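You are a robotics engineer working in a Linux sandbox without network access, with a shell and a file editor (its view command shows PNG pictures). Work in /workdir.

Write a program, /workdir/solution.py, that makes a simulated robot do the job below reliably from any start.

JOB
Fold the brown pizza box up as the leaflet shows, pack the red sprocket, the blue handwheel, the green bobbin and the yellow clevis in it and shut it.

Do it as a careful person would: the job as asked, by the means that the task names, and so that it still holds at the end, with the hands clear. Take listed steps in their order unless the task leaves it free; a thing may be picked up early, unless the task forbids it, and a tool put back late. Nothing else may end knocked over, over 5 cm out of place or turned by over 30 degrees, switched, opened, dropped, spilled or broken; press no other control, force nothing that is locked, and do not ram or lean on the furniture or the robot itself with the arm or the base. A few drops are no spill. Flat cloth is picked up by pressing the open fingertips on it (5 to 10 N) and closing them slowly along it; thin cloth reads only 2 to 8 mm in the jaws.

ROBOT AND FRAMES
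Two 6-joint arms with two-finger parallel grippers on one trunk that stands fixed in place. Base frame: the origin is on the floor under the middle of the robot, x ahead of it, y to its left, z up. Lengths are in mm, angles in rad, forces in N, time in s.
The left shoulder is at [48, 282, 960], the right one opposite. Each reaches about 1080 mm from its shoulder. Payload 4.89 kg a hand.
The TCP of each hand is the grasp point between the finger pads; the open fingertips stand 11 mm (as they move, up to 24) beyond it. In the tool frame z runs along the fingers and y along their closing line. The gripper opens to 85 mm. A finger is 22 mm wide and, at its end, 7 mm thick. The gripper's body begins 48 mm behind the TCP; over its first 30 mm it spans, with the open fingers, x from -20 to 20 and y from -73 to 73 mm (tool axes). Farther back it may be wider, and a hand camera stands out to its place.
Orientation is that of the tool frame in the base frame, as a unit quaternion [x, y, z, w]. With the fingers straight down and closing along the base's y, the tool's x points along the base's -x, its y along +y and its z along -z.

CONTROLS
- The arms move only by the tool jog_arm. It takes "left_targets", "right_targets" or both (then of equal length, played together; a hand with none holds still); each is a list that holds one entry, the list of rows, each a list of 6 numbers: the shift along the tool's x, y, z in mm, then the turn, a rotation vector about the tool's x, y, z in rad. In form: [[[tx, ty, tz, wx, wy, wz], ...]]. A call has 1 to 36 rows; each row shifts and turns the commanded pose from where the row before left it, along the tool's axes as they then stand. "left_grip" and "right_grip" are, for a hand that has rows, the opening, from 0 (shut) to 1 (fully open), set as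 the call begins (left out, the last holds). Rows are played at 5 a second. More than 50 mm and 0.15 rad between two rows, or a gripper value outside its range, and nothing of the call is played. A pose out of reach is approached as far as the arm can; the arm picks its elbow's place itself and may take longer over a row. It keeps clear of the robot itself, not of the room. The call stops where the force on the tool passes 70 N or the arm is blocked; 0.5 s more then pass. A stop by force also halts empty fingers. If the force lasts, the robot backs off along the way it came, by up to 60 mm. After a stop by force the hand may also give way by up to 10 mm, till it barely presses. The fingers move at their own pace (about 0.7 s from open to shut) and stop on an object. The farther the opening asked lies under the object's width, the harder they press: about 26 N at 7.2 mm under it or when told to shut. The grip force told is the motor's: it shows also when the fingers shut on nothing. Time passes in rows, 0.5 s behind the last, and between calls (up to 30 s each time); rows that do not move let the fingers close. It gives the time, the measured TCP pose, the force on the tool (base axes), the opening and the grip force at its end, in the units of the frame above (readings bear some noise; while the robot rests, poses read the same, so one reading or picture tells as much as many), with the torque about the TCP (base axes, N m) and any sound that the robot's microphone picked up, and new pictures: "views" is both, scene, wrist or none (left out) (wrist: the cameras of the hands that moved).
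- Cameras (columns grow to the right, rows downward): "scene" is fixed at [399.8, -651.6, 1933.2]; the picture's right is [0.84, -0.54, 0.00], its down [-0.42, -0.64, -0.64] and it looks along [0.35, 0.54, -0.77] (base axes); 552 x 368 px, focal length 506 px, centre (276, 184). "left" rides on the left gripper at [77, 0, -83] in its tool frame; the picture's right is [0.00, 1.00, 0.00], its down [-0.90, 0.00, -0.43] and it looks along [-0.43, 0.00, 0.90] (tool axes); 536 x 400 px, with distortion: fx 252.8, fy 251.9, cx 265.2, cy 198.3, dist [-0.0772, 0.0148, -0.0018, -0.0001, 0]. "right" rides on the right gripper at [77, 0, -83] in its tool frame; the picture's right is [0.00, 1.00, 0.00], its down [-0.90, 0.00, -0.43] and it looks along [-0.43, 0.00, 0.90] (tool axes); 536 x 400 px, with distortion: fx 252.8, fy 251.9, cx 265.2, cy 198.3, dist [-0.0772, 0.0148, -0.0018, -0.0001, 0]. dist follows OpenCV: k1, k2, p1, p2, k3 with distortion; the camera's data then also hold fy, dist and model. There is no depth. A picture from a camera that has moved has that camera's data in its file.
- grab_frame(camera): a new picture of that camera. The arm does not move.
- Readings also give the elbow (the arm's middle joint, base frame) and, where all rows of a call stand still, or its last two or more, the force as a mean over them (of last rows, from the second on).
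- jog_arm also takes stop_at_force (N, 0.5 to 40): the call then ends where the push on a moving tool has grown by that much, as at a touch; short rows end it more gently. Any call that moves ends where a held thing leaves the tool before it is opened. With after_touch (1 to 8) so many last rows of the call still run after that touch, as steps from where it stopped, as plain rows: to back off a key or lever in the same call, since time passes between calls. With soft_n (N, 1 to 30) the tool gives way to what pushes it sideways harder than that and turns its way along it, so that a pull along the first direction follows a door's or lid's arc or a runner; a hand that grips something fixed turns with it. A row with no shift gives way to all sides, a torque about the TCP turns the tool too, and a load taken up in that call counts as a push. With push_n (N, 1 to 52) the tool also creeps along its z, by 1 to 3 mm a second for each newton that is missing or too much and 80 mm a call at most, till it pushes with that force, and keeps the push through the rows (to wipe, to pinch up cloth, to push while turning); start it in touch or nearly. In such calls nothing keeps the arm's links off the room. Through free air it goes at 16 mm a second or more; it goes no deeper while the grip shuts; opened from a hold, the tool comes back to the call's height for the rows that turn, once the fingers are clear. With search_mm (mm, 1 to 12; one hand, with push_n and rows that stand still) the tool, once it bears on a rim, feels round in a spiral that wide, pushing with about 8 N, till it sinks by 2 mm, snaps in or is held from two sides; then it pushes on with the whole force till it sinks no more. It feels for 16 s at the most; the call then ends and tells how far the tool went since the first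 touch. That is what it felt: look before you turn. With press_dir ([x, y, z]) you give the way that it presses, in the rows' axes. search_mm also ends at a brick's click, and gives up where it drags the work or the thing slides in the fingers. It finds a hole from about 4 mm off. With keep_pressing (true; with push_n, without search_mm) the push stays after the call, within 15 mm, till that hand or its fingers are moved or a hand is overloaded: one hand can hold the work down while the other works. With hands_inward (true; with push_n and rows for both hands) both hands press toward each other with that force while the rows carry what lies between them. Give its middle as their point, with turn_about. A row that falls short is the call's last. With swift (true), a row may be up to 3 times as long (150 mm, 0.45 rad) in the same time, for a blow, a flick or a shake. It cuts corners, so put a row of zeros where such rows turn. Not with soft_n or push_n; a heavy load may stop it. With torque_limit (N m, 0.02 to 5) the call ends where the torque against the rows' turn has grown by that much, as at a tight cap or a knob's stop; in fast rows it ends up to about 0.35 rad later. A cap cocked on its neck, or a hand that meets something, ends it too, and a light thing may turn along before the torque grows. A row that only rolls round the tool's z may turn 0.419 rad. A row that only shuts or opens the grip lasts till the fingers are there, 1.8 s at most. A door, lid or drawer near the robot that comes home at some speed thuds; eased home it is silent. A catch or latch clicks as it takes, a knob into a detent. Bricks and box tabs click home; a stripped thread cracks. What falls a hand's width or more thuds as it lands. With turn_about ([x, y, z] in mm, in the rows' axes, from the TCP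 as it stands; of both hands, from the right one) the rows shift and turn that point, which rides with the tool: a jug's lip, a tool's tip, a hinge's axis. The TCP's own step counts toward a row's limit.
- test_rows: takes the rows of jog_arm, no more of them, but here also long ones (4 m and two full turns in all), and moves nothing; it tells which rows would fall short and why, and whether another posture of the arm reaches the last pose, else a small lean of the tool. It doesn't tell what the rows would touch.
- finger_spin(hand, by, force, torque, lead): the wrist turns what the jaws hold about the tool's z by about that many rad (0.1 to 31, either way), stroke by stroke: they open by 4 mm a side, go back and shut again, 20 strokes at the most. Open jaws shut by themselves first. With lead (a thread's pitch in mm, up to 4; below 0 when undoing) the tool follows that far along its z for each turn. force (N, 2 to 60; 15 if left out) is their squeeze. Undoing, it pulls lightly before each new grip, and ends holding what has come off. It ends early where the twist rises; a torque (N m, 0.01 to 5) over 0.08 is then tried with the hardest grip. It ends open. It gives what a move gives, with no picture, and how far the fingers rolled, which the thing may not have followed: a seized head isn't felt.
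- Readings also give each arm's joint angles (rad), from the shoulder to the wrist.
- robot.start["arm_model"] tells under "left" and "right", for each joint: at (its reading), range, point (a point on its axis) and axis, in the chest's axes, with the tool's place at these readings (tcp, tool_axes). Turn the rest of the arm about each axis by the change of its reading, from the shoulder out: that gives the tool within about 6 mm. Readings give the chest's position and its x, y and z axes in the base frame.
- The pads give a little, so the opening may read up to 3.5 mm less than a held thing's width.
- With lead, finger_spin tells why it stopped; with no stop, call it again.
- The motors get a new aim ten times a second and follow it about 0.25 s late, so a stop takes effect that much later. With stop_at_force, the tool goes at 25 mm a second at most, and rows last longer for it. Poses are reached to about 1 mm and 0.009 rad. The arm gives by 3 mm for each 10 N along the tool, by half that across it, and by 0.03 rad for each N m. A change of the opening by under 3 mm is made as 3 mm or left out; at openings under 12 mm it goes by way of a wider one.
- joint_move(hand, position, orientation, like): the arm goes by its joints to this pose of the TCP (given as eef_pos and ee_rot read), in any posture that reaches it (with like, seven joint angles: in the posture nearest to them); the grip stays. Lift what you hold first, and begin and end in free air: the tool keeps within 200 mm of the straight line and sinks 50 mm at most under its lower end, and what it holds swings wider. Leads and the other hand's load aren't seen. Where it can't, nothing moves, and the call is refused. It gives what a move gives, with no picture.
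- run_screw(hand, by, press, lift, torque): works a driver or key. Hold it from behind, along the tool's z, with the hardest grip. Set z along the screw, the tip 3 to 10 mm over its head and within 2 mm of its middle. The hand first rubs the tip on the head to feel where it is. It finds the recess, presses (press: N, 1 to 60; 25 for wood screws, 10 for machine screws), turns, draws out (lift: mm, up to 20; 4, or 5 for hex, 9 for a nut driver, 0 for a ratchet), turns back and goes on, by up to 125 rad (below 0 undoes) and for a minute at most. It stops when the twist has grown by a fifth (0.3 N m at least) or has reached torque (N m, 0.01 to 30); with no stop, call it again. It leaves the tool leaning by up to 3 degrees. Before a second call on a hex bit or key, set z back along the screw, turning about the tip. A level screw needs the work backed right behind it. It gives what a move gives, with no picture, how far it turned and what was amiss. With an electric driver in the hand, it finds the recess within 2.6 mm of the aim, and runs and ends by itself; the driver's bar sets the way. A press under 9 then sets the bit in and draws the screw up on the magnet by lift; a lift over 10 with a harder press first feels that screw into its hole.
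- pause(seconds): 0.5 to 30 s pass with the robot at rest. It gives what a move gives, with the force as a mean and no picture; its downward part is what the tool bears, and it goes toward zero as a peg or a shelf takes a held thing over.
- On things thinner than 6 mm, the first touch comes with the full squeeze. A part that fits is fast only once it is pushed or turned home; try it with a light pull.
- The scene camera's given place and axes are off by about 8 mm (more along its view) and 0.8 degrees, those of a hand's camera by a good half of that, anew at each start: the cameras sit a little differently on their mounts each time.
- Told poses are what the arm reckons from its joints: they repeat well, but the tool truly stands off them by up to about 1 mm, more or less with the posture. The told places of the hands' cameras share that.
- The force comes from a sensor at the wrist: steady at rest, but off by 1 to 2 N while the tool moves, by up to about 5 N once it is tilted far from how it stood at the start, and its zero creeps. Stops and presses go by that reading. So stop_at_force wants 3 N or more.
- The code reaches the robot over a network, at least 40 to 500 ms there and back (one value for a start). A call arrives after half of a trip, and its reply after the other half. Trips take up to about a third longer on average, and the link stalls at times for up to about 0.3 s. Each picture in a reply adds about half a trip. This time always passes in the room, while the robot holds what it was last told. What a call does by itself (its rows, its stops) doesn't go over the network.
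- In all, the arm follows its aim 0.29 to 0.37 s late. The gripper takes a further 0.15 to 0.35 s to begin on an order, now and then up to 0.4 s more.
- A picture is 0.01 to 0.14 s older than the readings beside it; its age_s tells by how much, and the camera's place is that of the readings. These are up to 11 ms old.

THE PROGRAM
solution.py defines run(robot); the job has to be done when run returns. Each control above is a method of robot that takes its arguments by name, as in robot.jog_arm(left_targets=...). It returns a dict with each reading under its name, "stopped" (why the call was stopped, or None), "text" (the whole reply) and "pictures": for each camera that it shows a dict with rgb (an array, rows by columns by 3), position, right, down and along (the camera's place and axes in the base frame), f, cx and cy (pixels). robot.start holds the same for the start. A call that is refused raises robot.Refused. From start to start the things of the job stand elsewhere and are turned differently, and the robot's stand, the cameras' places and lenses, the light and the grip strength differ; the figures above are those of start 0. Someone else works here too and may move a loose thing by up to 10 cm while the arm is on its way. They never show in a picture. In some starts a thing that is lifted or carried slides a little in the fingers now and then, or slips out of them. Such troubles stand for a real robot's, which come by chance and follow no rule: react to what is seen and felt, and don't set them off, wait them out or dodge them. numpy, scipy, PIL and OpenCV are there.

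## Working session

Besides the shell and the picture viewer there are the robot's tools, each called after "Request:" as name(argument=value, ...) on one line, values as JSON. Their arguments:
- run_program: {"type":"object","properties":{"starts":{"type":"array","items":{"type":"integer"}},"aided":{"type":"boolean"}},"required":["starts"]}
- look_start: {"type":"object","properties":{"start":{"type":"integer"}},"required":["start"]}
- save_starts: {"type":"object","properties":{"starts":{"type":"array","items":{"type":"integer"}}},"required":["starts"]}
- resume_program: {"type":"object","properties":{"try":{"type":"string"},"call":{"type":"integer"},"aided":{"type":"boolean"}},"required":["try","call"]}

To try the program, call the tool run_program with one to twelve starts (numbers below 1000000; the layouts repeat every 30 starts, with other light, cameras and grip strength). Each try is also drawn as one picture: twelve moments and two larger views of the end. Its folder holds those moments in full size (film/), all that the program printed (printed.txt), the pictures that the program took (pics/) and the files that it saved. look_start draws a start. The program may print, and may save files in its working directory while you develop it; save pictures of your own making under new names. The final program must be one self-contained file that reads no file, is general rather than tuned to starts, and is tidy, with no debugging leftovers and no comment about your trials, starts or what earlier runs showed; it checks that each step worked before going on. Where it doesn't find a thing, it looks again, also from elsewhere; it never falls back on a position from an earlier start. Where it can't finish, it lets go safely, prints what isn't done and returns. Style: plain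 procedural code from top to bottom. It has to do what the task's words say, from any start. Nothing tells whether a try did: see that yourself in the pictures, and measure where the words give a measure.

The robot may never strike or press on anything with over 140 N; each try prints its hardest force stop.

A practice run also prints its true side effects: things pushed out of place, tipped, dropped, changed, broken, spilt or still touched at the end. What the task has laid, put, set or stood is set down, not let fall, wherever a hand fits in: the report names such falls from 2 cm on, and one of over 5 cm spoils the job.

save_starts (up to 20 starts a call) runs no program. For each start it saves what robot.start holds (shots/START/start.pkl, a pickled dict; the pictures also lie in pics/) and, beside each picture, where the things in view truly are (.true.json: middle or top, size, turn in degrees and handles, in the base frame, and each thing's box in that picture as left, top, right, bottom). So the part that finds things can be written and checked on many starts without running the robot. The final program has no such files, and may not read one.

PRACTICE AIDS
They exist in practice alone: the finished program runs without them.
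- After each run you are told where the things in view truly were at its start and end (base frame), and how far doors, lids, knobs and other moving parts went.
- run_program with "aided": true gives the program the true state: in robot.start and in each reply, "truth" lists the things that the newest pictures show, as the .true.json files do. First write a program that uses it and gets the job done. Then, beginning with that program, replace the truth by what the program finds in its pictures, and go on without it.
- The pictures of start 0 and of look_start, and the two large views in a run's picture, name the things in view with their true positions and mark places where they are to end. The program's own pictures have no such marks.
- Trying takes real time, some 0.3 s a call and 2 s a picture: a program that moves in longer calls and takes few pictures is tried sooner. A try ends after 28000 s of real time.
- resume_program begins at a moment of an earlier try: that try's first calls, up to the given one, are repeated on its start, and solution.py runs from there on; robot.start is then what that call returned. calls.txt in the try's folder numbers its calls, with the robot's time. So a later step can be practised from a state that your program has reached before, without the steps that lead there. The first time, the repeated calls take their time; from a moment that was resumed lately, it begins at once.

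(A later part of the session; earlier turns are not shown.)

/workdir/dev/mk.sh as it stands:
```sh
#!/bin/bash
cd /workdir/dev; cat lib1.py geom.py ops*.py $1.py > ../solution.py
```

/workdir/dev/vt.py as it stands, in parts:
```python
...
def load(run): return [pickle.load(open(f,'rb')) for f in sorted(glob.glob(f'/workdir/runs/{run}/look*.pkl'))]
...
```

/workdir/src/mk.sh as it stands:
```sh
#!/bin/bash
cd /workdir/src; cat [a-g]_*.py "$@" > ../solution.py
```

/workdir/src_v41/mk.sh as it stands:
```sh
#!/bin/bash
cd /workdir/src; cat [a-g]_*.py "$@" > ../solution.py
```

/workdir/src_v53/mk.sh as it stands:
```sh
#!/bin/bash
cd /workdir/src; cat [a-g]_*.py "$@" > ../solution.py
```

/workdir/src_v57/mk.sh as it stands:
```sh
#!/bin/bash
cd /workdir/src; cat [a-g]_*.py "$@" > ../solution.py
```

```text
truly, at the start (base frame, mm): brown pizza box middle [769.0, 277.0, 741.0], turned 45.0 degrees; red sprocket middle [665.0, -114.0, 750.0], turned 109.0 degrees; brown pizza box inside top [767.0, 278.0, 743.0], turned 45.0 degrees; blue handwheel middle [858.0, -168.0, 751.0], turned 92.0 degrees; green bobbin middle [686.0, -241.0, 752.0], turned 53.0 degrees; yellow clevis middle [984.0, 13.0, 750.0], turned -122.0 degrees; brown pizza box back wall middle [683.0, 362.0, 741.0], turned to -0.0 degrees (shut 90.0, open 0.0); brown pizza box lid middle [600.0, 444.0, 741.0], turned to -0.0 degrees (shut 90.0, open 0.0); brown pizza box left back ear middle [601.0, 280.0, 741.0], turned to 0.0 degrees (shut 90.0, open 0.0); brown pizza box left lid wing middle [523.0, 371.0, 741.0], turned to 0.0 degrees (shut 90.0, open 0.0); brown pizza box right back ear middle [765.0, 444.0, 741.0], turned to 0.0 degrees (shut 90.0, open 0.0); brown pizza box right lid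 wing middle [673.0, 522.0, 741.0], turned to 0.0 degrees (shut 90.0, open 0.0); brown pizza box left side middle [687.0, 194.0, 741.0], turned to 0.0 degrees (shut 90.0, open 0.0); brown pizza box lid flap middle [521.0, 523.0, 741.0], turned to -0.0 degrees (shut 90.0, open 0.0); brown pizza box right side middle [851.0, 359.0, 741.0], turned to -0.0 degrees (shut 90.0, open 0.0); brown pizza box front wall middle [855.0, 191.0, 741.0], turned to -0.0 degrees (shut 90.0, open 0.0)
truly, at the end (base frame, mm): brown pizza box lid middle [745.0, 173.0, 790.0], turned to 90.9 degrees (shut 90.0, open 0.0); brown pizza box right lid wing middle [745.0, 261.0, 771.0], turned to 87.8 degrees (shut 90.0, open 0.0); brown pizza box left lid wing middle [752.0, 86.0, 771.0], turned to 87.8 degrees (shut 90.0, open 0.0); brown pizza box right side middle [747.0, 265.0, 766.0], turned to 89.7 degrees (shut 90.0, open 0.0); brown pizza box left side middle [755.0, 82.0, 766.0], turned to 89.6 degrees (shut 90.0, open 0.0); brown pizza box back wall middle [654.0, 169.0, 766.0], turned to 89.1 degrees (shut 90.0, open 0.0); brown pizza box wall top middle [845.0, 177.0, 790.0], turned to 93.3 degrees (shut 90.0, open 0.0); brown pizza box lid flap middle [837.0, 177.0, 770.0], turned to 89.1 degrees (shut 90.0, open 0.0); brown pizza box inner wall middle [841.0, 177.0, 766.0], turned to 85.9 degrees (shut 90.0, open 0.0); brown pizza box front wall middle [848.0, 177.0, 766.0], turned to 89.4 degrees (shut 90.0, open 0.0)
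truly, parts that move: brown pizza box back wall turns from 90 (shut) to 0 (open) degrees: -0 at the start, -3.5 to 90.5 on the way, 89.1 at the end; brown pizza box lid turns from 90 (shut) to 0 (open) degrees: -0 at the start, -7.4 to 90.9 on the way, 90.9 at the end; brown pizza box left back ear turns from 90 (shut) to 0 (open) degrees: 0 at the start, -8.8 to 143 on the way, 89.5 at the end; brown pizza box left lid wing turns from 90 (shut) to 0 (open) degrees: 0 at the start, -1.3 to 117.8 on the way, 87.8 at the end; brown pizza box right back ear turns from 90 (shut) to 0 (open) degrees: 0 at the start, -10.3 to 143.7 on the way, 89.5 at the end; brown pizza box right lid wing turns from 90 (shut) to 0 (open) degrees: 0 at the start, 0 to 117.6 on the way, 87.8 at the end; brown pizza box left side turns from 90 (shut) to 0 (open) degrees: 0 at the start, 0 to 138.8 on the way, 89.6 at the end; brown pizza box lid flap turns from 90 (shut) to 0 (open) degrees: -0 at the start, -0.5 to 118 on the way, 89.1 at the end
The box is folded, packed and shut.

start 1714: the program ran to its end; ended at 1039 s after 395 calls; force stops 0; side effects: none; picture: runs/059_start1714/film.png
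truly, at the start (base frame, mm): brown pizza box middle [815.0, 321.0, 741.0], turned 172.0 degrees; red sprocket middle [768.0, -124.0, 750.0], turned 124.0 degrees; brown pizza box inside top [815.0, 320.0, 743.0], turned 172.0 degrees; blue handwheel middle [879.0, -164.0, 751.0], turned -131.0 degrees; green bobbin middle [979.0, -115.0, 752.0], turned 154.0 degrees; yellow clevis middle [827.0, -283.0, 750.0], turned -98.0 degrees; brown pizza box right back ear middle [684.0, 218.0, 741.0], turned to 0.0 degrees (shut 90.0, open 0.0); brown pizza box right side middle [700.0, 338.0, 741.0], turned to 0.0 degrees (shut 90.0, open 0.0); brown pizza box right lid wing middle [677.0, 98.0, 741.0], turned to 0.0 degrees (shut 90.0, open 0.0); brown pizza box back wall middle [798.0, 201.0, 741.0], turned to -0.0 degrees (shut 90.0, open 0.0); brown pizza box right front ear middle [718.0, 459.0, 741.0], turned to -0.0 degrees (shut 90.0, open 0.0); brown pizza box lid middle [782.0, 86.0, 741.0], turned to 0.0 degrees (shut 90.0, open 0.0)
truly, at the end (base frame, mm): brown pizza box lid middle [811.0, 172.0, 790.0], turned to 90.9 degrees (shut 90.0, open 0.0); brown pizza box right lid wing middle [811.0, 259.0, 771.0], turned to 87.8 degrees (shut 90.0, open 0.0); brown pizza box left lid wing middle [818.0, 84.0, 771.0], turned to 87.8 degrees (shut 90.0, open 0.0); brown pizza box right side middle [813.0, 264.0, 766.0], turned to 89.4 degrees (shut 90.0, open 0.0); brown pizza box left side middle [821.0, 80.0, 766.0], turned to 89.4 degrees (shut 90.0, open 0.0); brown pizza box back wall middle [720.0, 168.0, 766.0], turned to 89.4 degrees (shut 90.0, open 0.0); brown pizza box wall top middle [910.0, 176.0, 790.0], turned to 92.0 degrees (shut 90.0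, open 0.0); brown pizza box lid flap middle [903.0, 176.0, 769.0], turned to 89.1 degrees (shut 90.0, open 0.0); brown pizza box inner wall middle [906.0, 176.0, 766.0], turned to 87.2 degrees (shut 90.0, open 0.0); brown pizza box front wall middle [914.0, 176.0, 766.0], turned to 89.4 degrees (shut 90.0, open 0.0)
truly, parts that move: brown pizza box right back ear turns from 90 (shut) to 0 (open) degrees: 0 at the start, -9.6 to 142.3 on the way, 89.5 at the end; brown pizza box right side turns from 90 (shut) to 0 (open) degrees: 0 at the start, 0 to 139.1 on the way, 89.4 at the end; brown pizza box right lid wing turns from 90 (shut) to 0 (open) degrees: 0 at the start, 0 to 118.1 on the way, 87.8 at the end; brown pizza box back wall turns from 90 (shut) to 0 (open) degrees: -0 at the start, -3.5 to 90.5 on the way, 89.4 at the end; brown pizza box right front ear turns from 90 (shut) to 0 (open) degrees: -0 at the start, -9.6 to 144 on the way, 89.6 at the end; brown pizza box lid turns from 90 (shut) to 0 (open) degrees: 0 at the start, -8.8 to 90.9 on the way, 90.9 at the end; brown pizza box lid flap turns from 90 (shut) to 0 (open) degrees: 0 at the start, -0.4 to 117.8 on the way, 89.1 at the end; brown pizza box front wall turns from 90 (shut) to 0 (open) degrees: -0 at the start, -0 to 90.6 on the way, 89.4 at the end
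The box is folded, packed and shut.

start 1762: the program ran to its end; ended at 1107 s after 398 calls; force stops 0; side effects: none; picture: runs/059_start1762/film.png
truly, at the start (base frame, mm): brown pizza box middle [782.0, 210.0, 741.0], turned -7.0 degrees; red sprocket middle [893.0, -278.0, 750.0], turned -164.0 degrees; brown pizza box inside top [782.0, 212.0, 743.0], turned -7.0 degrees; blue handwheel middle [936.0, -361.0, 751.0], turned 116.0 degrees; green bobbin middle [1038.0, -207.0, 752.0], turned 9.0 degrees; yellow clevis middle [748.0, -296.0, 750.0], turned -61.0 degrees; brown pizza box left side middle [666.0, 224.0, 741.0], turned to 0.0 degrees (shut 90.0, open 0.0); brown pizza box left front ear middle [652.0, 102.0, 741.0], turned to -0.0 degrees (shut 90.0, open 0.0); brown pizza box left back ear middle [681.0, 344.0, 741.0], turned to 0.0 degrees (shut 90.0, open 0.0); brown pizza box front wall middle [767.0, 90.0, 741.0], turned to -0.0 degrees (shut 90.0, open 0.0); brown pizza box wall top middle [764.0, 62.0, 741.0], turned to -0.0 degrees (shut 90.0, open 0.0); brown pizza box inner wall middle [761.0, 35.0, 741.0], turned to 0.0 degrees (shut 90.0, open 0.0); brown pizza box back wall middle [796.0, 330.0, 741.0], turned to -0.0 degrees (shut 90.0, open 0.0)
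truly, at the end (base frame, mm): brown pizza box lid middle [757.0, 170.0, 790.0], turned to 90.7 degrees (shut 90.0, open 0.0); brown pizza box right lid wing middle [760.0, 258.0, 771.0], turned to 87.8 degrees (shut 90.0, open 0.0); brown pizza box left lid wing middle [760.0, 82.0, 771.0], turned to 87.8 degrees (shut 90.0, open 0.0); brown pizza box right side middle [762.0, 262.0, 766.0], turned to 89.5 degrees (shut 90.0, open 0.0); brown pizza box left side middle [762.0, 79.0, 766.0], turned to 89.5 degrees (shut 90.0, open 0.0); brown pizza box back wall middle [665.0, 170.0, 766.0], turned to 89.4 degrees (shut 90.0, open 0.0); brown pizza box wall top middle [856.0, 170.0, 790.0], turned to 92.6 degrees (shut 90.0, open 0.0); brown pizza box lid flap middle [848.0, 170.0, 770.0], turned to 89.3 degrees (shut 90.0, open 0.0); brown pizza box inner wall middle [852.0, 170.0, 766.0], turned to 86.6 degrees (shut 90.0, open 0.0); brown pizza box front wall middle [859.0, 170.0, 766.0], turned to 89.4 degrees (shut 90.0, open 0.0)
truly, parts that move: brown pizza box left side turns from 90 (shut) to 0 (open) degrees: 0 at the start, 0 to 138.6 on the way, 89.5 at the end; brown pizza box left front ear turns from 90 (shut) to 0 (open) degrees: -0 at the start, -8.4 to 144.6 on the way, 89.6 at the end; brown pizza box left back ear turns from 90 (shut) to 0 (open) degrees: 0 at the start, -8.4 to 143.1 on the way, 89.6 at the end; brown pizza box front wall turns from 90 (shut) to 0 (open) degrees: -0 at the start, -0 to 91.1 on the way, 89.4 at the end; brown pizza box wall top turns from 90 (shut) to 0 (open) degrees: -0 at the start, -0 to 95 on the way, 92.6 at the end; brown pizza box inner wall turns from 90 (shut) to 0 (open) degrees: 0 at the start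, -1.4 to 122.2 on the way, 86.6 at the end; brown pizza box back wall turns from 90 (shut) to 0 (open) degrees: -0 at the start, -3.5 to 90.5 on the way, 89.4 at the end; brown pizza box left lid wing turns from 90 (shut) to 0 (open) degrees: 0 at the start, -1.5 to 117.4 on the way, 87.8 at the end
The box is folded, packed and shut.
```

```bash
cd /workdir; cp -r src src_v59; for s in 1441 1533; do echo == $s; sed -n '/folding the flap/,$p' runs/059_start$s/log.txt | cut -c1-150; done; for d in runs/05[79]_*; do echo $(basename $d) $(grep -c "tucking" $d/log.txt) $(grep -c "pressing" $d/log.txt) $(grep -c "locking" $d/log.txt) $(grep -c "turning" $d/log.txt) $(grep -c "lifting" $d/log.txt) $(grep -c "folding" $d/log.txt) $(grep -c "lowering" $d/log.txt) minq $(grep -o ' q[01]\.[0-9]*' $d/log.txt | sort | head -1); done
python3 - <<'E'
import pickle,glob,cv2,numpy as np
ims=[]
for r in sorted(glob.glob('/workdir/runs/059_*')):
    L=[pickle.load(open(f,'rb')) for f in sorted(glob.glob(r+'/look*.pkl'))[-8:]]
    d=[x for x in L if x['tag'][:4] in('pack','sett') and len(x['pics'])>=2][-1]
    im=np.ascontiguousarray(d['pics'][-2]['rgb'][:300,68:468,::-1]); cv2.putText(im,r[-4:],(5,20),0,.7,(0,0,255),2); ims.append(im)
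cv2.imwrite('/tmp/m.png',np.vstack([np.hstack(ims[i:i+4]) for i in (0,4,8)]))
E
```

```text
== 1441
23  781s folding the flap q0.97 [752.7 177.2  89.3] flap 67
    parts r 0.92 [ 986 -257]
    parts r 0.92 [ 986 -257]
Trouble while packing the red sprocket: stopped in row 5 (right hand): the held thing left the tool; the commanded pose is now the measured one
26  810s packing the red sprocket q0.97 [752.7 177.4  89.3]
    parts g 0.54 [ 859 -202] y 0.75 [ 949 -157]
    parts r 0.93 [ 986 -257]
28  844s packing the red sprocket q0.97 [752.8 177.5  89.3]
    parts r 0.84 [796 209] g 0.55 [ 859 -202] y 0.78 [ 949 -157]
    parts b 0.89 [ 754 -287]
30  878s packing the blue handwheel q0.97 [752.9 177.5  89.4]
    parts r 0.84 [796 209] b 0.84 [738 212] g 0.54 [ 859 -203] y 0.79 [ 949 -157]
    parts g 0.93 [ 858 -199]
32  910s packing the green bobbin q0.97 [752.7 177.3  89.3]
    parts r 0.84 [796 209] b 0.84 [738 212] g 0.93 [790 145] y 0.77 [ 949 -157]
    parts y 0.92 [ 947 -155]
34  943s packing the yellow clevis q0.97 [752.8 177.4  89.4]
    parts r 0.84 [796 209] b 0.83 [740 208] g 0.93 [790 145] y 0.89 [728 147]
35  988s lowering the lid q0.97 [757.6 180.1  89.1] back 89 lid 65 lbe 90 lw 85 rbe 90 rw 86
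36 1015s tucking the flap in q0.97 [761.9 179.9  89.8] lid 82
37 1040s tucking the flap in q0.97 [767.3 180.1  89.7] lid 90 flap 95
38 1063s pressing the lid home q0.96 [767.3 180.2  89.8]
The box is folded, packed and shut.
== 1533
25  919s folding the flap q0.96 [741.8 170.6 449.3] flap 68
    parts r 0.92 [806 -68]
27  957s packing the red sprocket q0.97 [741.8 170.6 449.3]
    parts r 0.83 [785 203] y 0.77 [ 868 -173]
    parts b 0.87 [ 759 -161]
Trouble while packing the blue handwheel: stopped in row 5 (right hand): the held thing left the tool; the commanded pose is now the measured one
29  988s packing the blue handwheel q0.97 [741.6 170.5 449.3]
    parts r 0.83 [785 203] y 0.76 [ 868 -174]
    parts b 0.89 [ 760 -165]
31 1026s packing the blue handwheel q0.96 [741.7 170.4 449.3]
    parts r 0.85 [785 203] b 0.87 [728 204] y 0.74 [ 868 -174]
    parts g 0.94 [ 659 -136]
33 1064s packing the green bobbin q0.96 [741.7 170.5 449.3]
    parts r 0.84 [785 203] b 0.85 [728 204] g 0.94 [780 137] y 0.76 [ 868 -174]
    parts y 0.90 [ 871 -176]
35 1101s packing the yellow clevis q0.96 [741.9 170.6 449.3]
    parts r 0.85 [785 203] b 0.86 [728 204] g 0.95 [780 138] y 0.95 [717 137]
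36 1149s lowering the lid q0.96 [744.8 170.9 449.4] back 90 lid 69 lw 86 rw 86
37 1180s tucking the flap in q0.97 [749.6 170.5 449.9] lid 81 flap 126
38 1206s pressing the lid home q0.95 [748.7 170.7 449.8] lid 90 flap 92
The box is folded, packed and shut.
057_start1062 1 1 1 2 2 9 1 minq q0.95
057_start1098 1 1 1 2 2 9 1 minq q0.91
057_start1135 1 1 1 1 2 9 1 minq q0.94
057_start1166 2 1 1 2 2 9 1 minq q0.94
057_start1180 1 1 1 2 2 9 1 minq q0.94
057_start1206 1 1 1 1 2 9 1 minq q0.93
057_start1250 1 1 1 1 2 9 1 minq q0.93
057_start1284 2 1 1 2 2 9 1 minq q0.93
057_start1307 2 1 1 1 2 9 1 minq q0.94
057_start1320 1 1 1 1 2 9 1 minq q0.96
057_start1361 1 1 1 2 2 9 1 minq q0.93
057_start1389 1 1 1 2 2 9 1 minq q0.91
059_start1434 1 1 1 2 2 9 1 minq q0.94
059_start1441 2 1 1 2 2 9 1 minq q0.94
059_start1487 1 1 1 1 2 9 1 minq q0.94
059_start1502 1 1 1 1 2 9 1 minq q0.92
059_start1533 1 1 1 2 2 9 1 minq q0.93
059_start1579 2 1 1 2 2 9 1 minq q0.94
059_start1600 1 1 1 2 2 9 1 minq q0.92
059_start1648 1 1 1 2 2 9 1 minq q0.95
059_start1673 1 1 1 2 2 9 1 minq q0.91
059_start1685 1 1 1 1 2 9 1 minq q0.95
059_start1714 1 1 1 1 2 9 1 minq q0.93
059_start1762 1 1 1 2 2 9 1 minq q0.94
```

View /tmp/m.png

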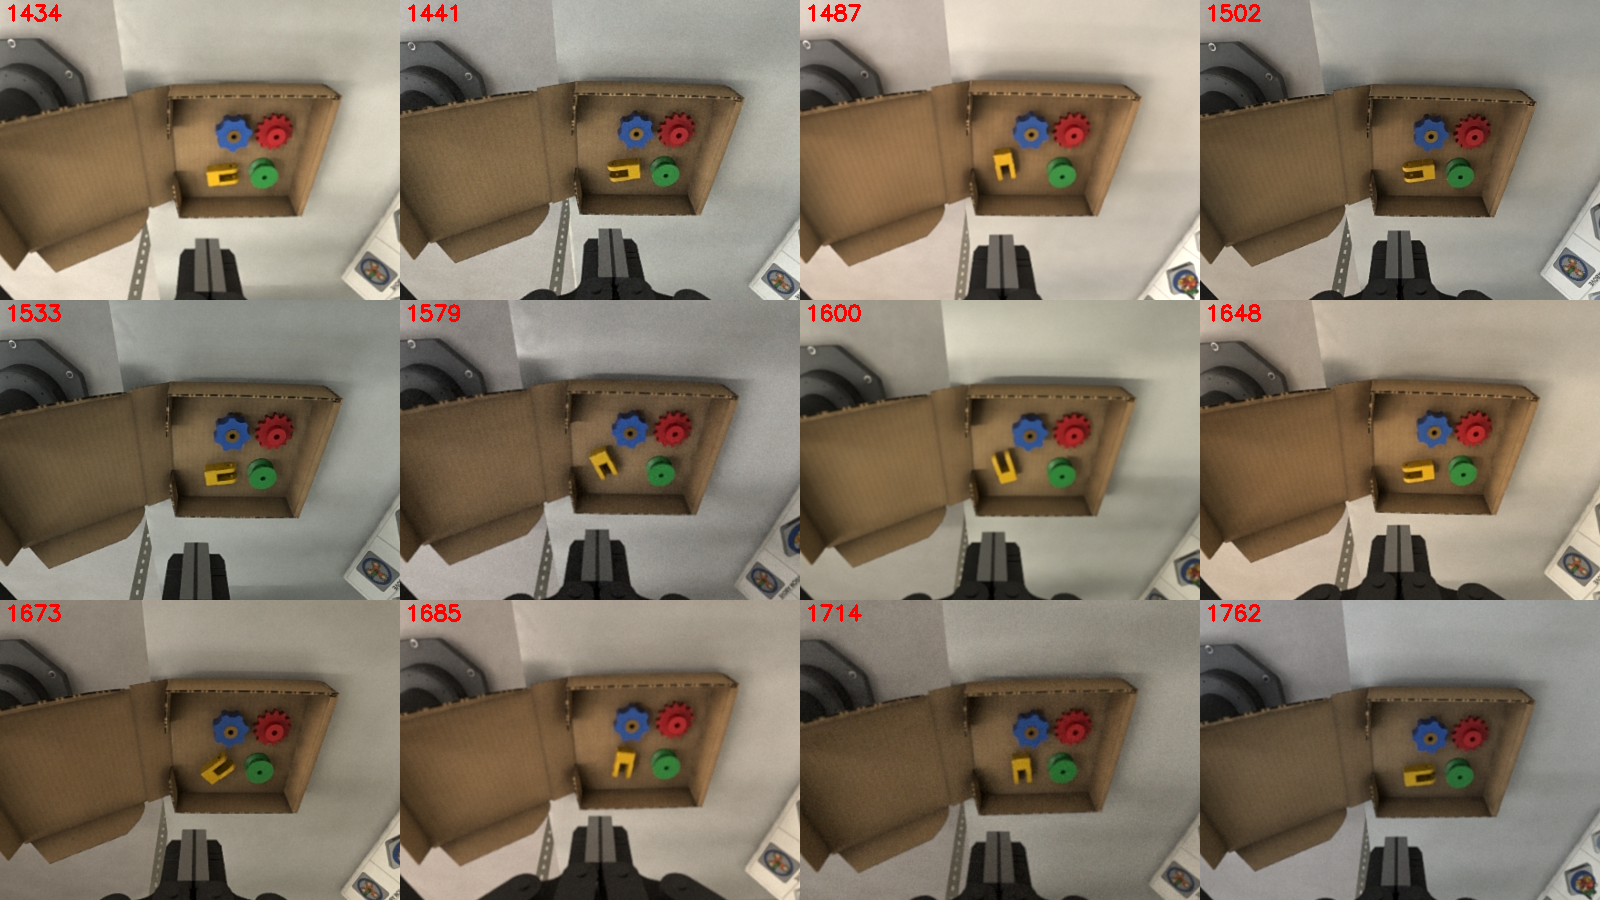

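```bash
cd /workdir/src; diff -rq . ../src_v59 | head; ./mk.sh; cd ..; wc solution.py; awk 'length>130' solution.py | head; grep -n "open(\|imwrite\|pickle\|\.save\|truth\|np.load" solution.py | head; python3 -m py_compile solution.py && echo ok
```

```text
 1401  8595 62391 solution.py
ok
```

```bash
cd /workdir; sed -n 1,420p solution.py
```

```text
"""Fold the pizza box, pack the four parts in it and shut it.

Lengths are in mm, angles in degrees.  The box frame has its origin on the table under the middle of the
box's floor, y toward the lid and z up.  The box is worked on with its lid toward the robot, so that +x is
the left arm's side.  A pose is a pair (position, rotation matrix) in the robot's base frame.
"""
from collections import namedtuple

import cv2
import numpy as np
from scipy.spatial.transform import Rotation

HANDS = ('left', 'right')
SIDE = {'left': 1, 'right': -1}
OTHER = {'left': 'right', 'right': 'left'}
UP = np.array([0., 0., 1.])
FINGERS_DOWN = np.diag([-1., 1., -1.])
TIP = (0, 0, 24)       # the end of the shut fingers in the tool frame
CAMERA = (77, 0, -83)  # about where a hand's camera sits in it
STRETCH = 785          # the longest comfortable way from shoulder to wrist
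S = {}                 # what is known of the robot and the things


class Trouble(Exception):
    """A step did not go as it should."""


# ---------------------------------------------------------------- small geometry

def sin(a):
    return np.sin(np.radians(a))


def cos(a):
    return np.cos(np.radians(a))


def tan(a):
    return np.tan(np.radians(a))


def wrap(a):
    return (a + 180) % 360 - 180


def unit(v):
    return np.array(v, float) / np.linalg.norm(v)


def turned(axis, angle):
    return cv2.Rodrigues(unit(axis) * np.radians(angle))[0]


def frame(z, x):
    """The rotation with this z axis whose x axis is nearest to x."""
    z = unit(z)
    x = unit(x - z * (z @ x))
    return np.column_stack([x, np.cross(z, x), z])


def set_box(x, y, yaw):
    S['c'], S['B'], S['yaw'] = np.array([x, y, S['table']]), turned(UP, yaw), yaw


def world(p):
    return S['c'] + np.array(p, float) @ S['B'].T


def in_box(p):
    return (np.array(p, float) - S['c']) @ S['B']


# ---------------------------------------------------------------- poses of the hands

def tip_length(width):
    """How far the fingertips stand beyond the TCP at this opening."""
    return 24 - 13 * (width / 85) ** 2.7


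def from_shoulder(h, p):
    return np.array([p[0] - 60, p[1] - 420 * SIDE[h], 0])


def bearing(h, p):
    """The heading of the arm's plane when its wrist is at p."""
    d = from_shoulder(h, p)
    return np.degrees(np.arctan2(d[1], d[0]) + SIDE[h] * np.arcsin(min(1, 134 / np.linalg.norm(d))))


def wrist_joints(h, pose):
    """Where the wrist's last and middle joints lie."""
    p, R = pose
    last = p - 242 * R[:, 2]
    return last, last + 100 * unit(np.cross(np.cross(UP, from_shoulder(h, last)), R[:, 2]))


def stretch(h, pose):
    """The distance from the shoulder to the wrist."""
    middle = wrist_joints(h, pose)[1]
    return np.hypot(np.linalg.norm(from_shoulder(h, middle)), middle[2] - 960)


def within_reach(h, pose, *others):
    """The pose, drawn toward the shoulder if it would stretch the arm too far and more than the other poses do."""
    (p, R), most = pose, max([STRETCH + 15] + [stretch(h, other) for other in others])
    while (excess := stretch(h, (p, R)) - most) > .5:
        p = p - excess * unit(from_shoulder(h, p))
    return p, R


def at(p, z, x, point=TIP):
    """The pose that puts this point of the tool at p, with the tool's axes z and x (all in the box frame)."""
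    R = S['B'] @ frame(z, x)
    return world(p) - R @ point, R


def reaching(h, p, z, x, point=TIP, away=None):
    """The same, but with the fingers tilted away from the shoulder as far as the arm's reach demands."""
    if away is None:
        away = unit(from_shoulder(h, world(p))) @ S['B']
    for lean in range(0, 56, 2):
        pose = at(p, unit(z) + tan(lean) * away, x, point)
        if stretch(h, pose) < STRETCH:
            break
    return pose


def moved(pose, d):
    return pose[0] + S['B'] @ d, pose[1]


def shifted(h, d):
    return moved(S['aim'][h], d)


def measured(h):
    r = S['reply']
    return np.array(r[h + '_eef_pos'], float), Rotation.from_quat(r[h + '_ee_rot']).as_matrix()


def fingertip(h, point=TIP):
    p, R = measured(h)
    return p + R @ point


def opening(h):
    return S['reply'][h + '_grip_width']


def lean_and_spin(h, pose):
    """A hand's attitude as a lean (two numbers) and a spin, counted so that the last joint stays in its range."""
    p, R = pose
    axis = np.cross(-UP, R[:, 2])
    size = np.linalg.norm(axis)
    lean = axis / max(size, 1e-9) * np.arctan2(size, -R[2, 2])
    M = Rotation.from_rotvec(-lean).as_matrix() @ R @ FINGERS_DOWN
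    limit = np.radians(180 + bearing(h, p - 242 * R[:, 2]))
    return np.array([lean[0], lean[1], (np.arctan2(M[1, 0], M[0, 0]) - limit) % (2 * np.pi) + limit - 2 * np.pi])


def turning(h, a, b):
    """The attitudes between two poses as a function of 0..1, and the size of the turn in rad."""
    direct = Rotation.from_matrix(a[1].T @ b[1]).as_rotvec()
    first = lean_and_spin(h, a)
    change = lean_and_spin(h, b) - first
    if np.linalg.norm(direct) < .7 and abs(change[2]) < 3:
        return lambda u: a[1] @ Rotation.from_rotvec(direct * u).as_matrix(), np.linalg.norm(direct)

    def attitude(u):
        x, y, spin = first + change * u
        return (Rotation.from_rotvec([x, y, 0]) * Rotation.from_rotvec([0, 0, spin])).as_matrix() @ FINGERS_DOWN
    return attitude, np.hypot(change[0], change[1]) + abs(change[2])


def course(h, a, b, step, turn):
    """The poses between two poses as a function of 0..1, and the number of rows that they need."""
    attitude, size = turning(h, a, b)

    def pose_at(u):
        return within_reach(h, (a[0] + (b[0] - a[0]) * u, attitude(u)), a, b)
    rows = int(size / turn) + 1
    paces = np.diff([pose_at(u)[0] for u in np.linspace(0, 1, 3 * rows + 1)], axis=0) * 3 * rows
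    return pose_at, max(rows, int(np.ceil(np.linalg.norm(paces, axis=1).max() / step - 1e-6)))


# ---------------------------------------------------------------- moving

def note(reply):
    S['reply'] = reply
    S['heard'] += reply.get('heard') or ''
    return reply


def wait(seconds):
    note(S['robot'].pause(seconds=seconds))


def take_stand(hands):
    """Make the hands' aims what they now are, allowing for the give of the arm."""
    for h in hands:
        p, R = measured(h)
        force = np.array(S['reply'][h + '_force'])
        S['aim'][h] = (p - .3 * force * (np.linalg.norm(force) > 2.5), R)


def move(ways, step=40, turn=.13, grip=None, rest=0, **options):
    """Take each hand through its pose or list of poses, in rows of at most step mm and turn rad.

    grip gives openings in mm, rest a number of still rows at the end.  Returns whether a touch ended the move.
    """
    ways = {h: [S['aim'][h]] + (w if isinstance(w, list) else [w]) for h, w in ways.items()}
    paths = {h: [w[0]] for h, w in ways.items()}
    for i in range(1, max(len(w) for w in ways.values())):
        legs = {h: course(h, w[min(i, len(w)) - 1], w[min(i, len(w) - 1)], step, turn) for h, w in ways.items()}
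        n = max(rows for _, rows in legs.values())
        for h, (pose_at, _) in legs.items():
            paths[h] += [pose_at(u) for u in np.arange(1, n + 1) / n]
    for path in paths.values():
        path += [path[-1]] * rest
    done, total = 0, len(path) - 1
    while done < total:
        call = {h + '_grip': min(1., width / 85) for h, width in (grip or {}).items()}
        for h, path in paths.items():
            poses = [S['aim'][h]] + path[done + 1:done + 37]
            call[h + '_targets'] = [[np.r_[R.T @ (q - p), Rotation.from_matrix(R.T @ Q).as_rotvec()].tolist()
                                     for (p, R), (q, Q) in zip(poses, poses[1:])]]
            S['aim'][h] = poses[-1]
        try:
            reply = note(S['robot'].jog_arm(**call, **options))
        except S['robot'].Refused as refusal:
            take_stand(paths)
            raise Trouble('a move was refused: %s' % refusal)
        stop = reply['stopped'] or next((key for key in reply if 'out of reach' in key), '')
        if stop or 'push_n' in options:
            take_stand(paths)
        if 'as much as was asked' in stop:
            return True
        if 'left the tool' in stop and not S['carrying']:
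            done += int(stop.split('row ')[1].split()[0])
            return move({h: path[min(done, total):] for h, path in paths.items()}, 49, .149, grip, **options)
        if stop:
            raise Trouble(stop)
        done += 36
    return False


def raised(h, pose, z):
    """The pose lifted to at least this height, and drawn toward the shoulder if it is then out of reach."""
    return within_reach(h, (np.r_[pose[0][:2], max(z, pose[0][2])], pose[1]), pose)


def travel(goals, height=150, grip=None):
    """Go up to this height over the table, across, and down to the goals."""
    ways = {}
    for h, (q, Q) in goals.items():
        p, R = S['aim'][h]
        z = max(S['table'] + height, min(p[2], q[2]))
        ways[h] = [raised(h, (p, R), z), raised(h, (q, Q), z), (q, Q)]
    move(ways, 45, .145, grip)


def set_grip(h, width):
    move({h: S['aim'][h]}, grip={h: width}, rest=3)


def downward(h):
    return (-UP @ S['aim'][h][1]).tolist()


def touch(h, way, step=40):
    """Move by way (box frame) until the hand meets something."""
    if not move({h: shifted(h, way)}, step, stop_at_force=4):
        raise Trouble('the %s hand found nothing to touch' % h)


def press(h, force):
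    """Come down on what lies under the fingertips and keep pressing on it."""
    touch(h, [0, 0, -40])
    move({h: S['aim'][h]}, rest=3, push_n=force, keep_pressing=True, press_dir=downward(h))


def slide(h, way, force):
    """Press on what the fingertips touch and take it along by way (box frame)."""
    move({h: S['aim'][h]}, rest=3, push_n=force, press_dir=downward(h))
    move({h: shifted(h, way)}, 8, push_n=force, press_dir=downward(h))


def hold_down(h, p, out, back, camera=None, force=25):
    """Hold the box down at p with the shut fingers, leaning outward and back to leave room for the other hand."""
    s = SIDE[h]
    pose = reaching(h, np.add(p, [0, 0, 22]), [-s * tan(out), -tan(back), -1], camera or [s, 0, 0])
    travel({h: pose}, grip={h: 0})
    press(h, force)


def lift(hands, by):
    move({h: raised(h, S['aim'][h], S['aim'][h][0][2] + by) for h in hands}, rest=1)
    take_stand(hands)


# ---------------------------------------------------------------- the box

def mirrored(half):
    return half + [(-x, y) for x, y in half[::-1]]


def blank():
    """The panels of the blank: name -> (parent, a point on the crease, the crease's axis, flat outline)."""
    panels = {
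        'floor': (None, None, None, mirrored([(91.5, -96.5), (91.5, 96.5)])),
        'front': ('floor', (0, -96.5), (-1, 0), mirrored([(91, -96.5), (91, -145.5)])),
        'top': ('front', (0, -145.5), (-1, 0), mirrored([(88, -145.5), (88, -152.2)])),
        'inner': ('top', (0, -152.2), (-1, 0), mirrored([(88.2, -152.2), (85.6, -200)])),
        'back': ('floor', (0, 96.5), (1, 0), mirrored([(91, 96.5), (91, 145.6)])),
        'lid': ('back', (0, 145.6), (1, 0), mirrored([(86.8, 145.6), (86.8, 328.6)])),
        'flap': ('lid', (0, 328.6), (1, 0), mirrored([(82, 328.6), (71, 368.6)]))}
    for h, s in SIDE.items():
        for name, parent, (x, y), axis, outline in (
                ('side', 'floor', (91.5, 0), (0, -s),
                 [(91.5, -93.2), (140.1, -93.2), (140.1, 93.2), (91.5, 93.2)]),
                ('front ear', h + ' side', (0, -93.2), (-1, 0),
                 [(93.5, -93.2), (93.5, -152.5), (127, -152.5), (138.2, -139.5), (138.2, -93.2)]),
                ('back ear', h + ' side', (0, 93.2), (1, 0),
                 [(93.5, 93.2), (93.5, 149), (127, 149), (138.2, 136.5), (138.2, 93.2)]),
                ('wing', 'lid', (86.8, 0), (0, -s),
                 [(86.8, 150.5), (104, 160), (119, 178), (127.7, 200), (127.7, 305), (86.8, 321)])):
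            panels[h + ' ' + name] = (parent, (s * x, y), axis, [(s * u, v) for u, v in outline])
    return panels


PANELS = blank()
CREASES = [name for name in PANELS if name != 'floor']
CARD = 3              # its thickness
OVERHANG = 112        # the table's edge lies this far behind the middle of the floor while the tray is folded


def folded(angles):
    """The rotation and shift of each panel (box frame) at these crease angles."""
    placed = {'floor': (np.eye(3), np.zeros(3))}
    for name, (parent, point, axis, _) in PANELS.items():
        if parent:
            R, t = placed[parent]
            Q, hinge = turned([*axis, 0], angles.get(name, 0)), np.array([*point, CARD / 2])
            placed[name] = (R @ Q, R @ (hinge - Q @ hinge) + t)
    return placed


def distance_from_blank(p, centre, yaw):
    """How far a point of the table lies from the flat blank at this place."""
    q = tuple((np.r_[np.subtract(p[:2], centre[:2]), 0] @ turned(UP, yaw))[:2])
    return -max(cv2.pointPolygonTest(np.float32(panel[3]), q, True) for panel in PANELS.values())


# ---------------------------------------------------------------- pictures

def prepare(camera, picture):
    """A view: the camera's data, the colours with the cast taken out, how brown each pixel is and where the hand is not."""
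    rgb = np.float32(picture['rgb'])
    for limit in (.3, .15):
        grey = rgb[(np.ptp(rgb, axis=2) < limit * rgb.max(2)) & (rgb.min(2) > 60) & (rgb.max(2) < 250)]
        white = np.median(grey / grey[:, 1:2], axis=0) if len(grey) > 1000 else np.ones(3, np.float32)
        rgb /= white
    view = {'camera': camera, 'position': np.array(picture['position']), 'dist': np.array(picture.get('dist', np.zeros(5))),
            'axes': np.array([picture['right'], picture['down'], picture['along']]), 'rgb': cv2.GaussianBlur(rgb, (0, 0), .8),
            'f': np.array([picture['f'], picture.get('fy', picture['f'])]), 'centre': np.array([picture['cx'], picture['cy']])}
    r, g, b = view['rgb'].transpose(2, 0, 1)
    view['brown'], view['free'] = r - b, np.ones(r.shape, np.uint8)
    fingers = np.array(mirrored([(.13, .06), (.17, .24), (.39, .28), (1.2, .85)]))
    cv2.fillPoly(view['free'], [np.int32(fingers * view['f'] + view['centre'])], 0)
    chroma = (r - b) / (r + b + 20)
    view['card'] = np.clip((np.minimum(chroma, .75 - chroma) - .13) / .06, -1, 1) * view['free']
    return view


def take_view(camera):
    return prepare(camera, S['robot'].grab_frame(camera=camera)['pictures'][camera])


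def camera_pose(view, state):
    """The camera's place and axes, set right by what is known of its mount."""
    error = np.array([state.get((view['camera'], i), 0.) for i in range(6)])
    return view['position'] + error[:3] @ view['axes'], cv2.Rodrigues(np.radians(error[3:]))[0] @ view['axes']


def project(view, state, points):
    position, axes = camera_pose(view, state)
    x, y, z = ((points - position) @ axes.T).T
    x, y = np.clip(np.array([x, y]) / np.maximum(z, 20), -1.5, 1.5)
    (k1, k2, p1, p2, k3), r = view['dist'], x * x + y * y
    gain = 1 + r * (k1 + r * (k2 + r * k3)) + 2 * p1 * y + 2 * p2 * x
    return np.column_stack([x * gain + p2 * r, y * gain + p1 * r]) * view['f'] + view['centre'] - .5


def on_level(view, pixels, z):
    """The points at the height z that these pixels show."""
    position, axes = camera_pose(view, S['mount'])
    flat = cv2.undistortPoints(((pixels + .5 - view['centre']) / view['f'])[:, None], np.eye(3), view['dist'])[:, 0]
    rays = np.c_[flat, np.ones(len(flat))] @ axes
    return position + rays * (z - position[2]) / np.minimum(rays[:, 2:], -.05)


def sample(image, pixels):
    return cv2.remap(image, np.float32(pixels), None, cv2.INTER_LINEAR)


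# ---------------------------------------------------------------- finding the box
# A state of the box is a dict of x, y, yaw and the crease angles; it also carries the errors of the cameras' mounts.

PLACE_SPREAD = {'x': 10, 'y': 10, 'yaw': 3}
MOUNT_SPREAD = {(h, i): 3 if i < 3 else .3 for h in HANDS for i in range(6)}


def known_state():
    return {**S['mount'], **S['fold'], 'x': S['c'][0], 'y': S['c'][1], 'yaw': S['yaw']}


def rim(outline, spacing):
    """Points along a panel's outline on both faces, the corners first, each with a second point 1 mm further on."""
    corners = np.array(outline, float)
    points = []
```

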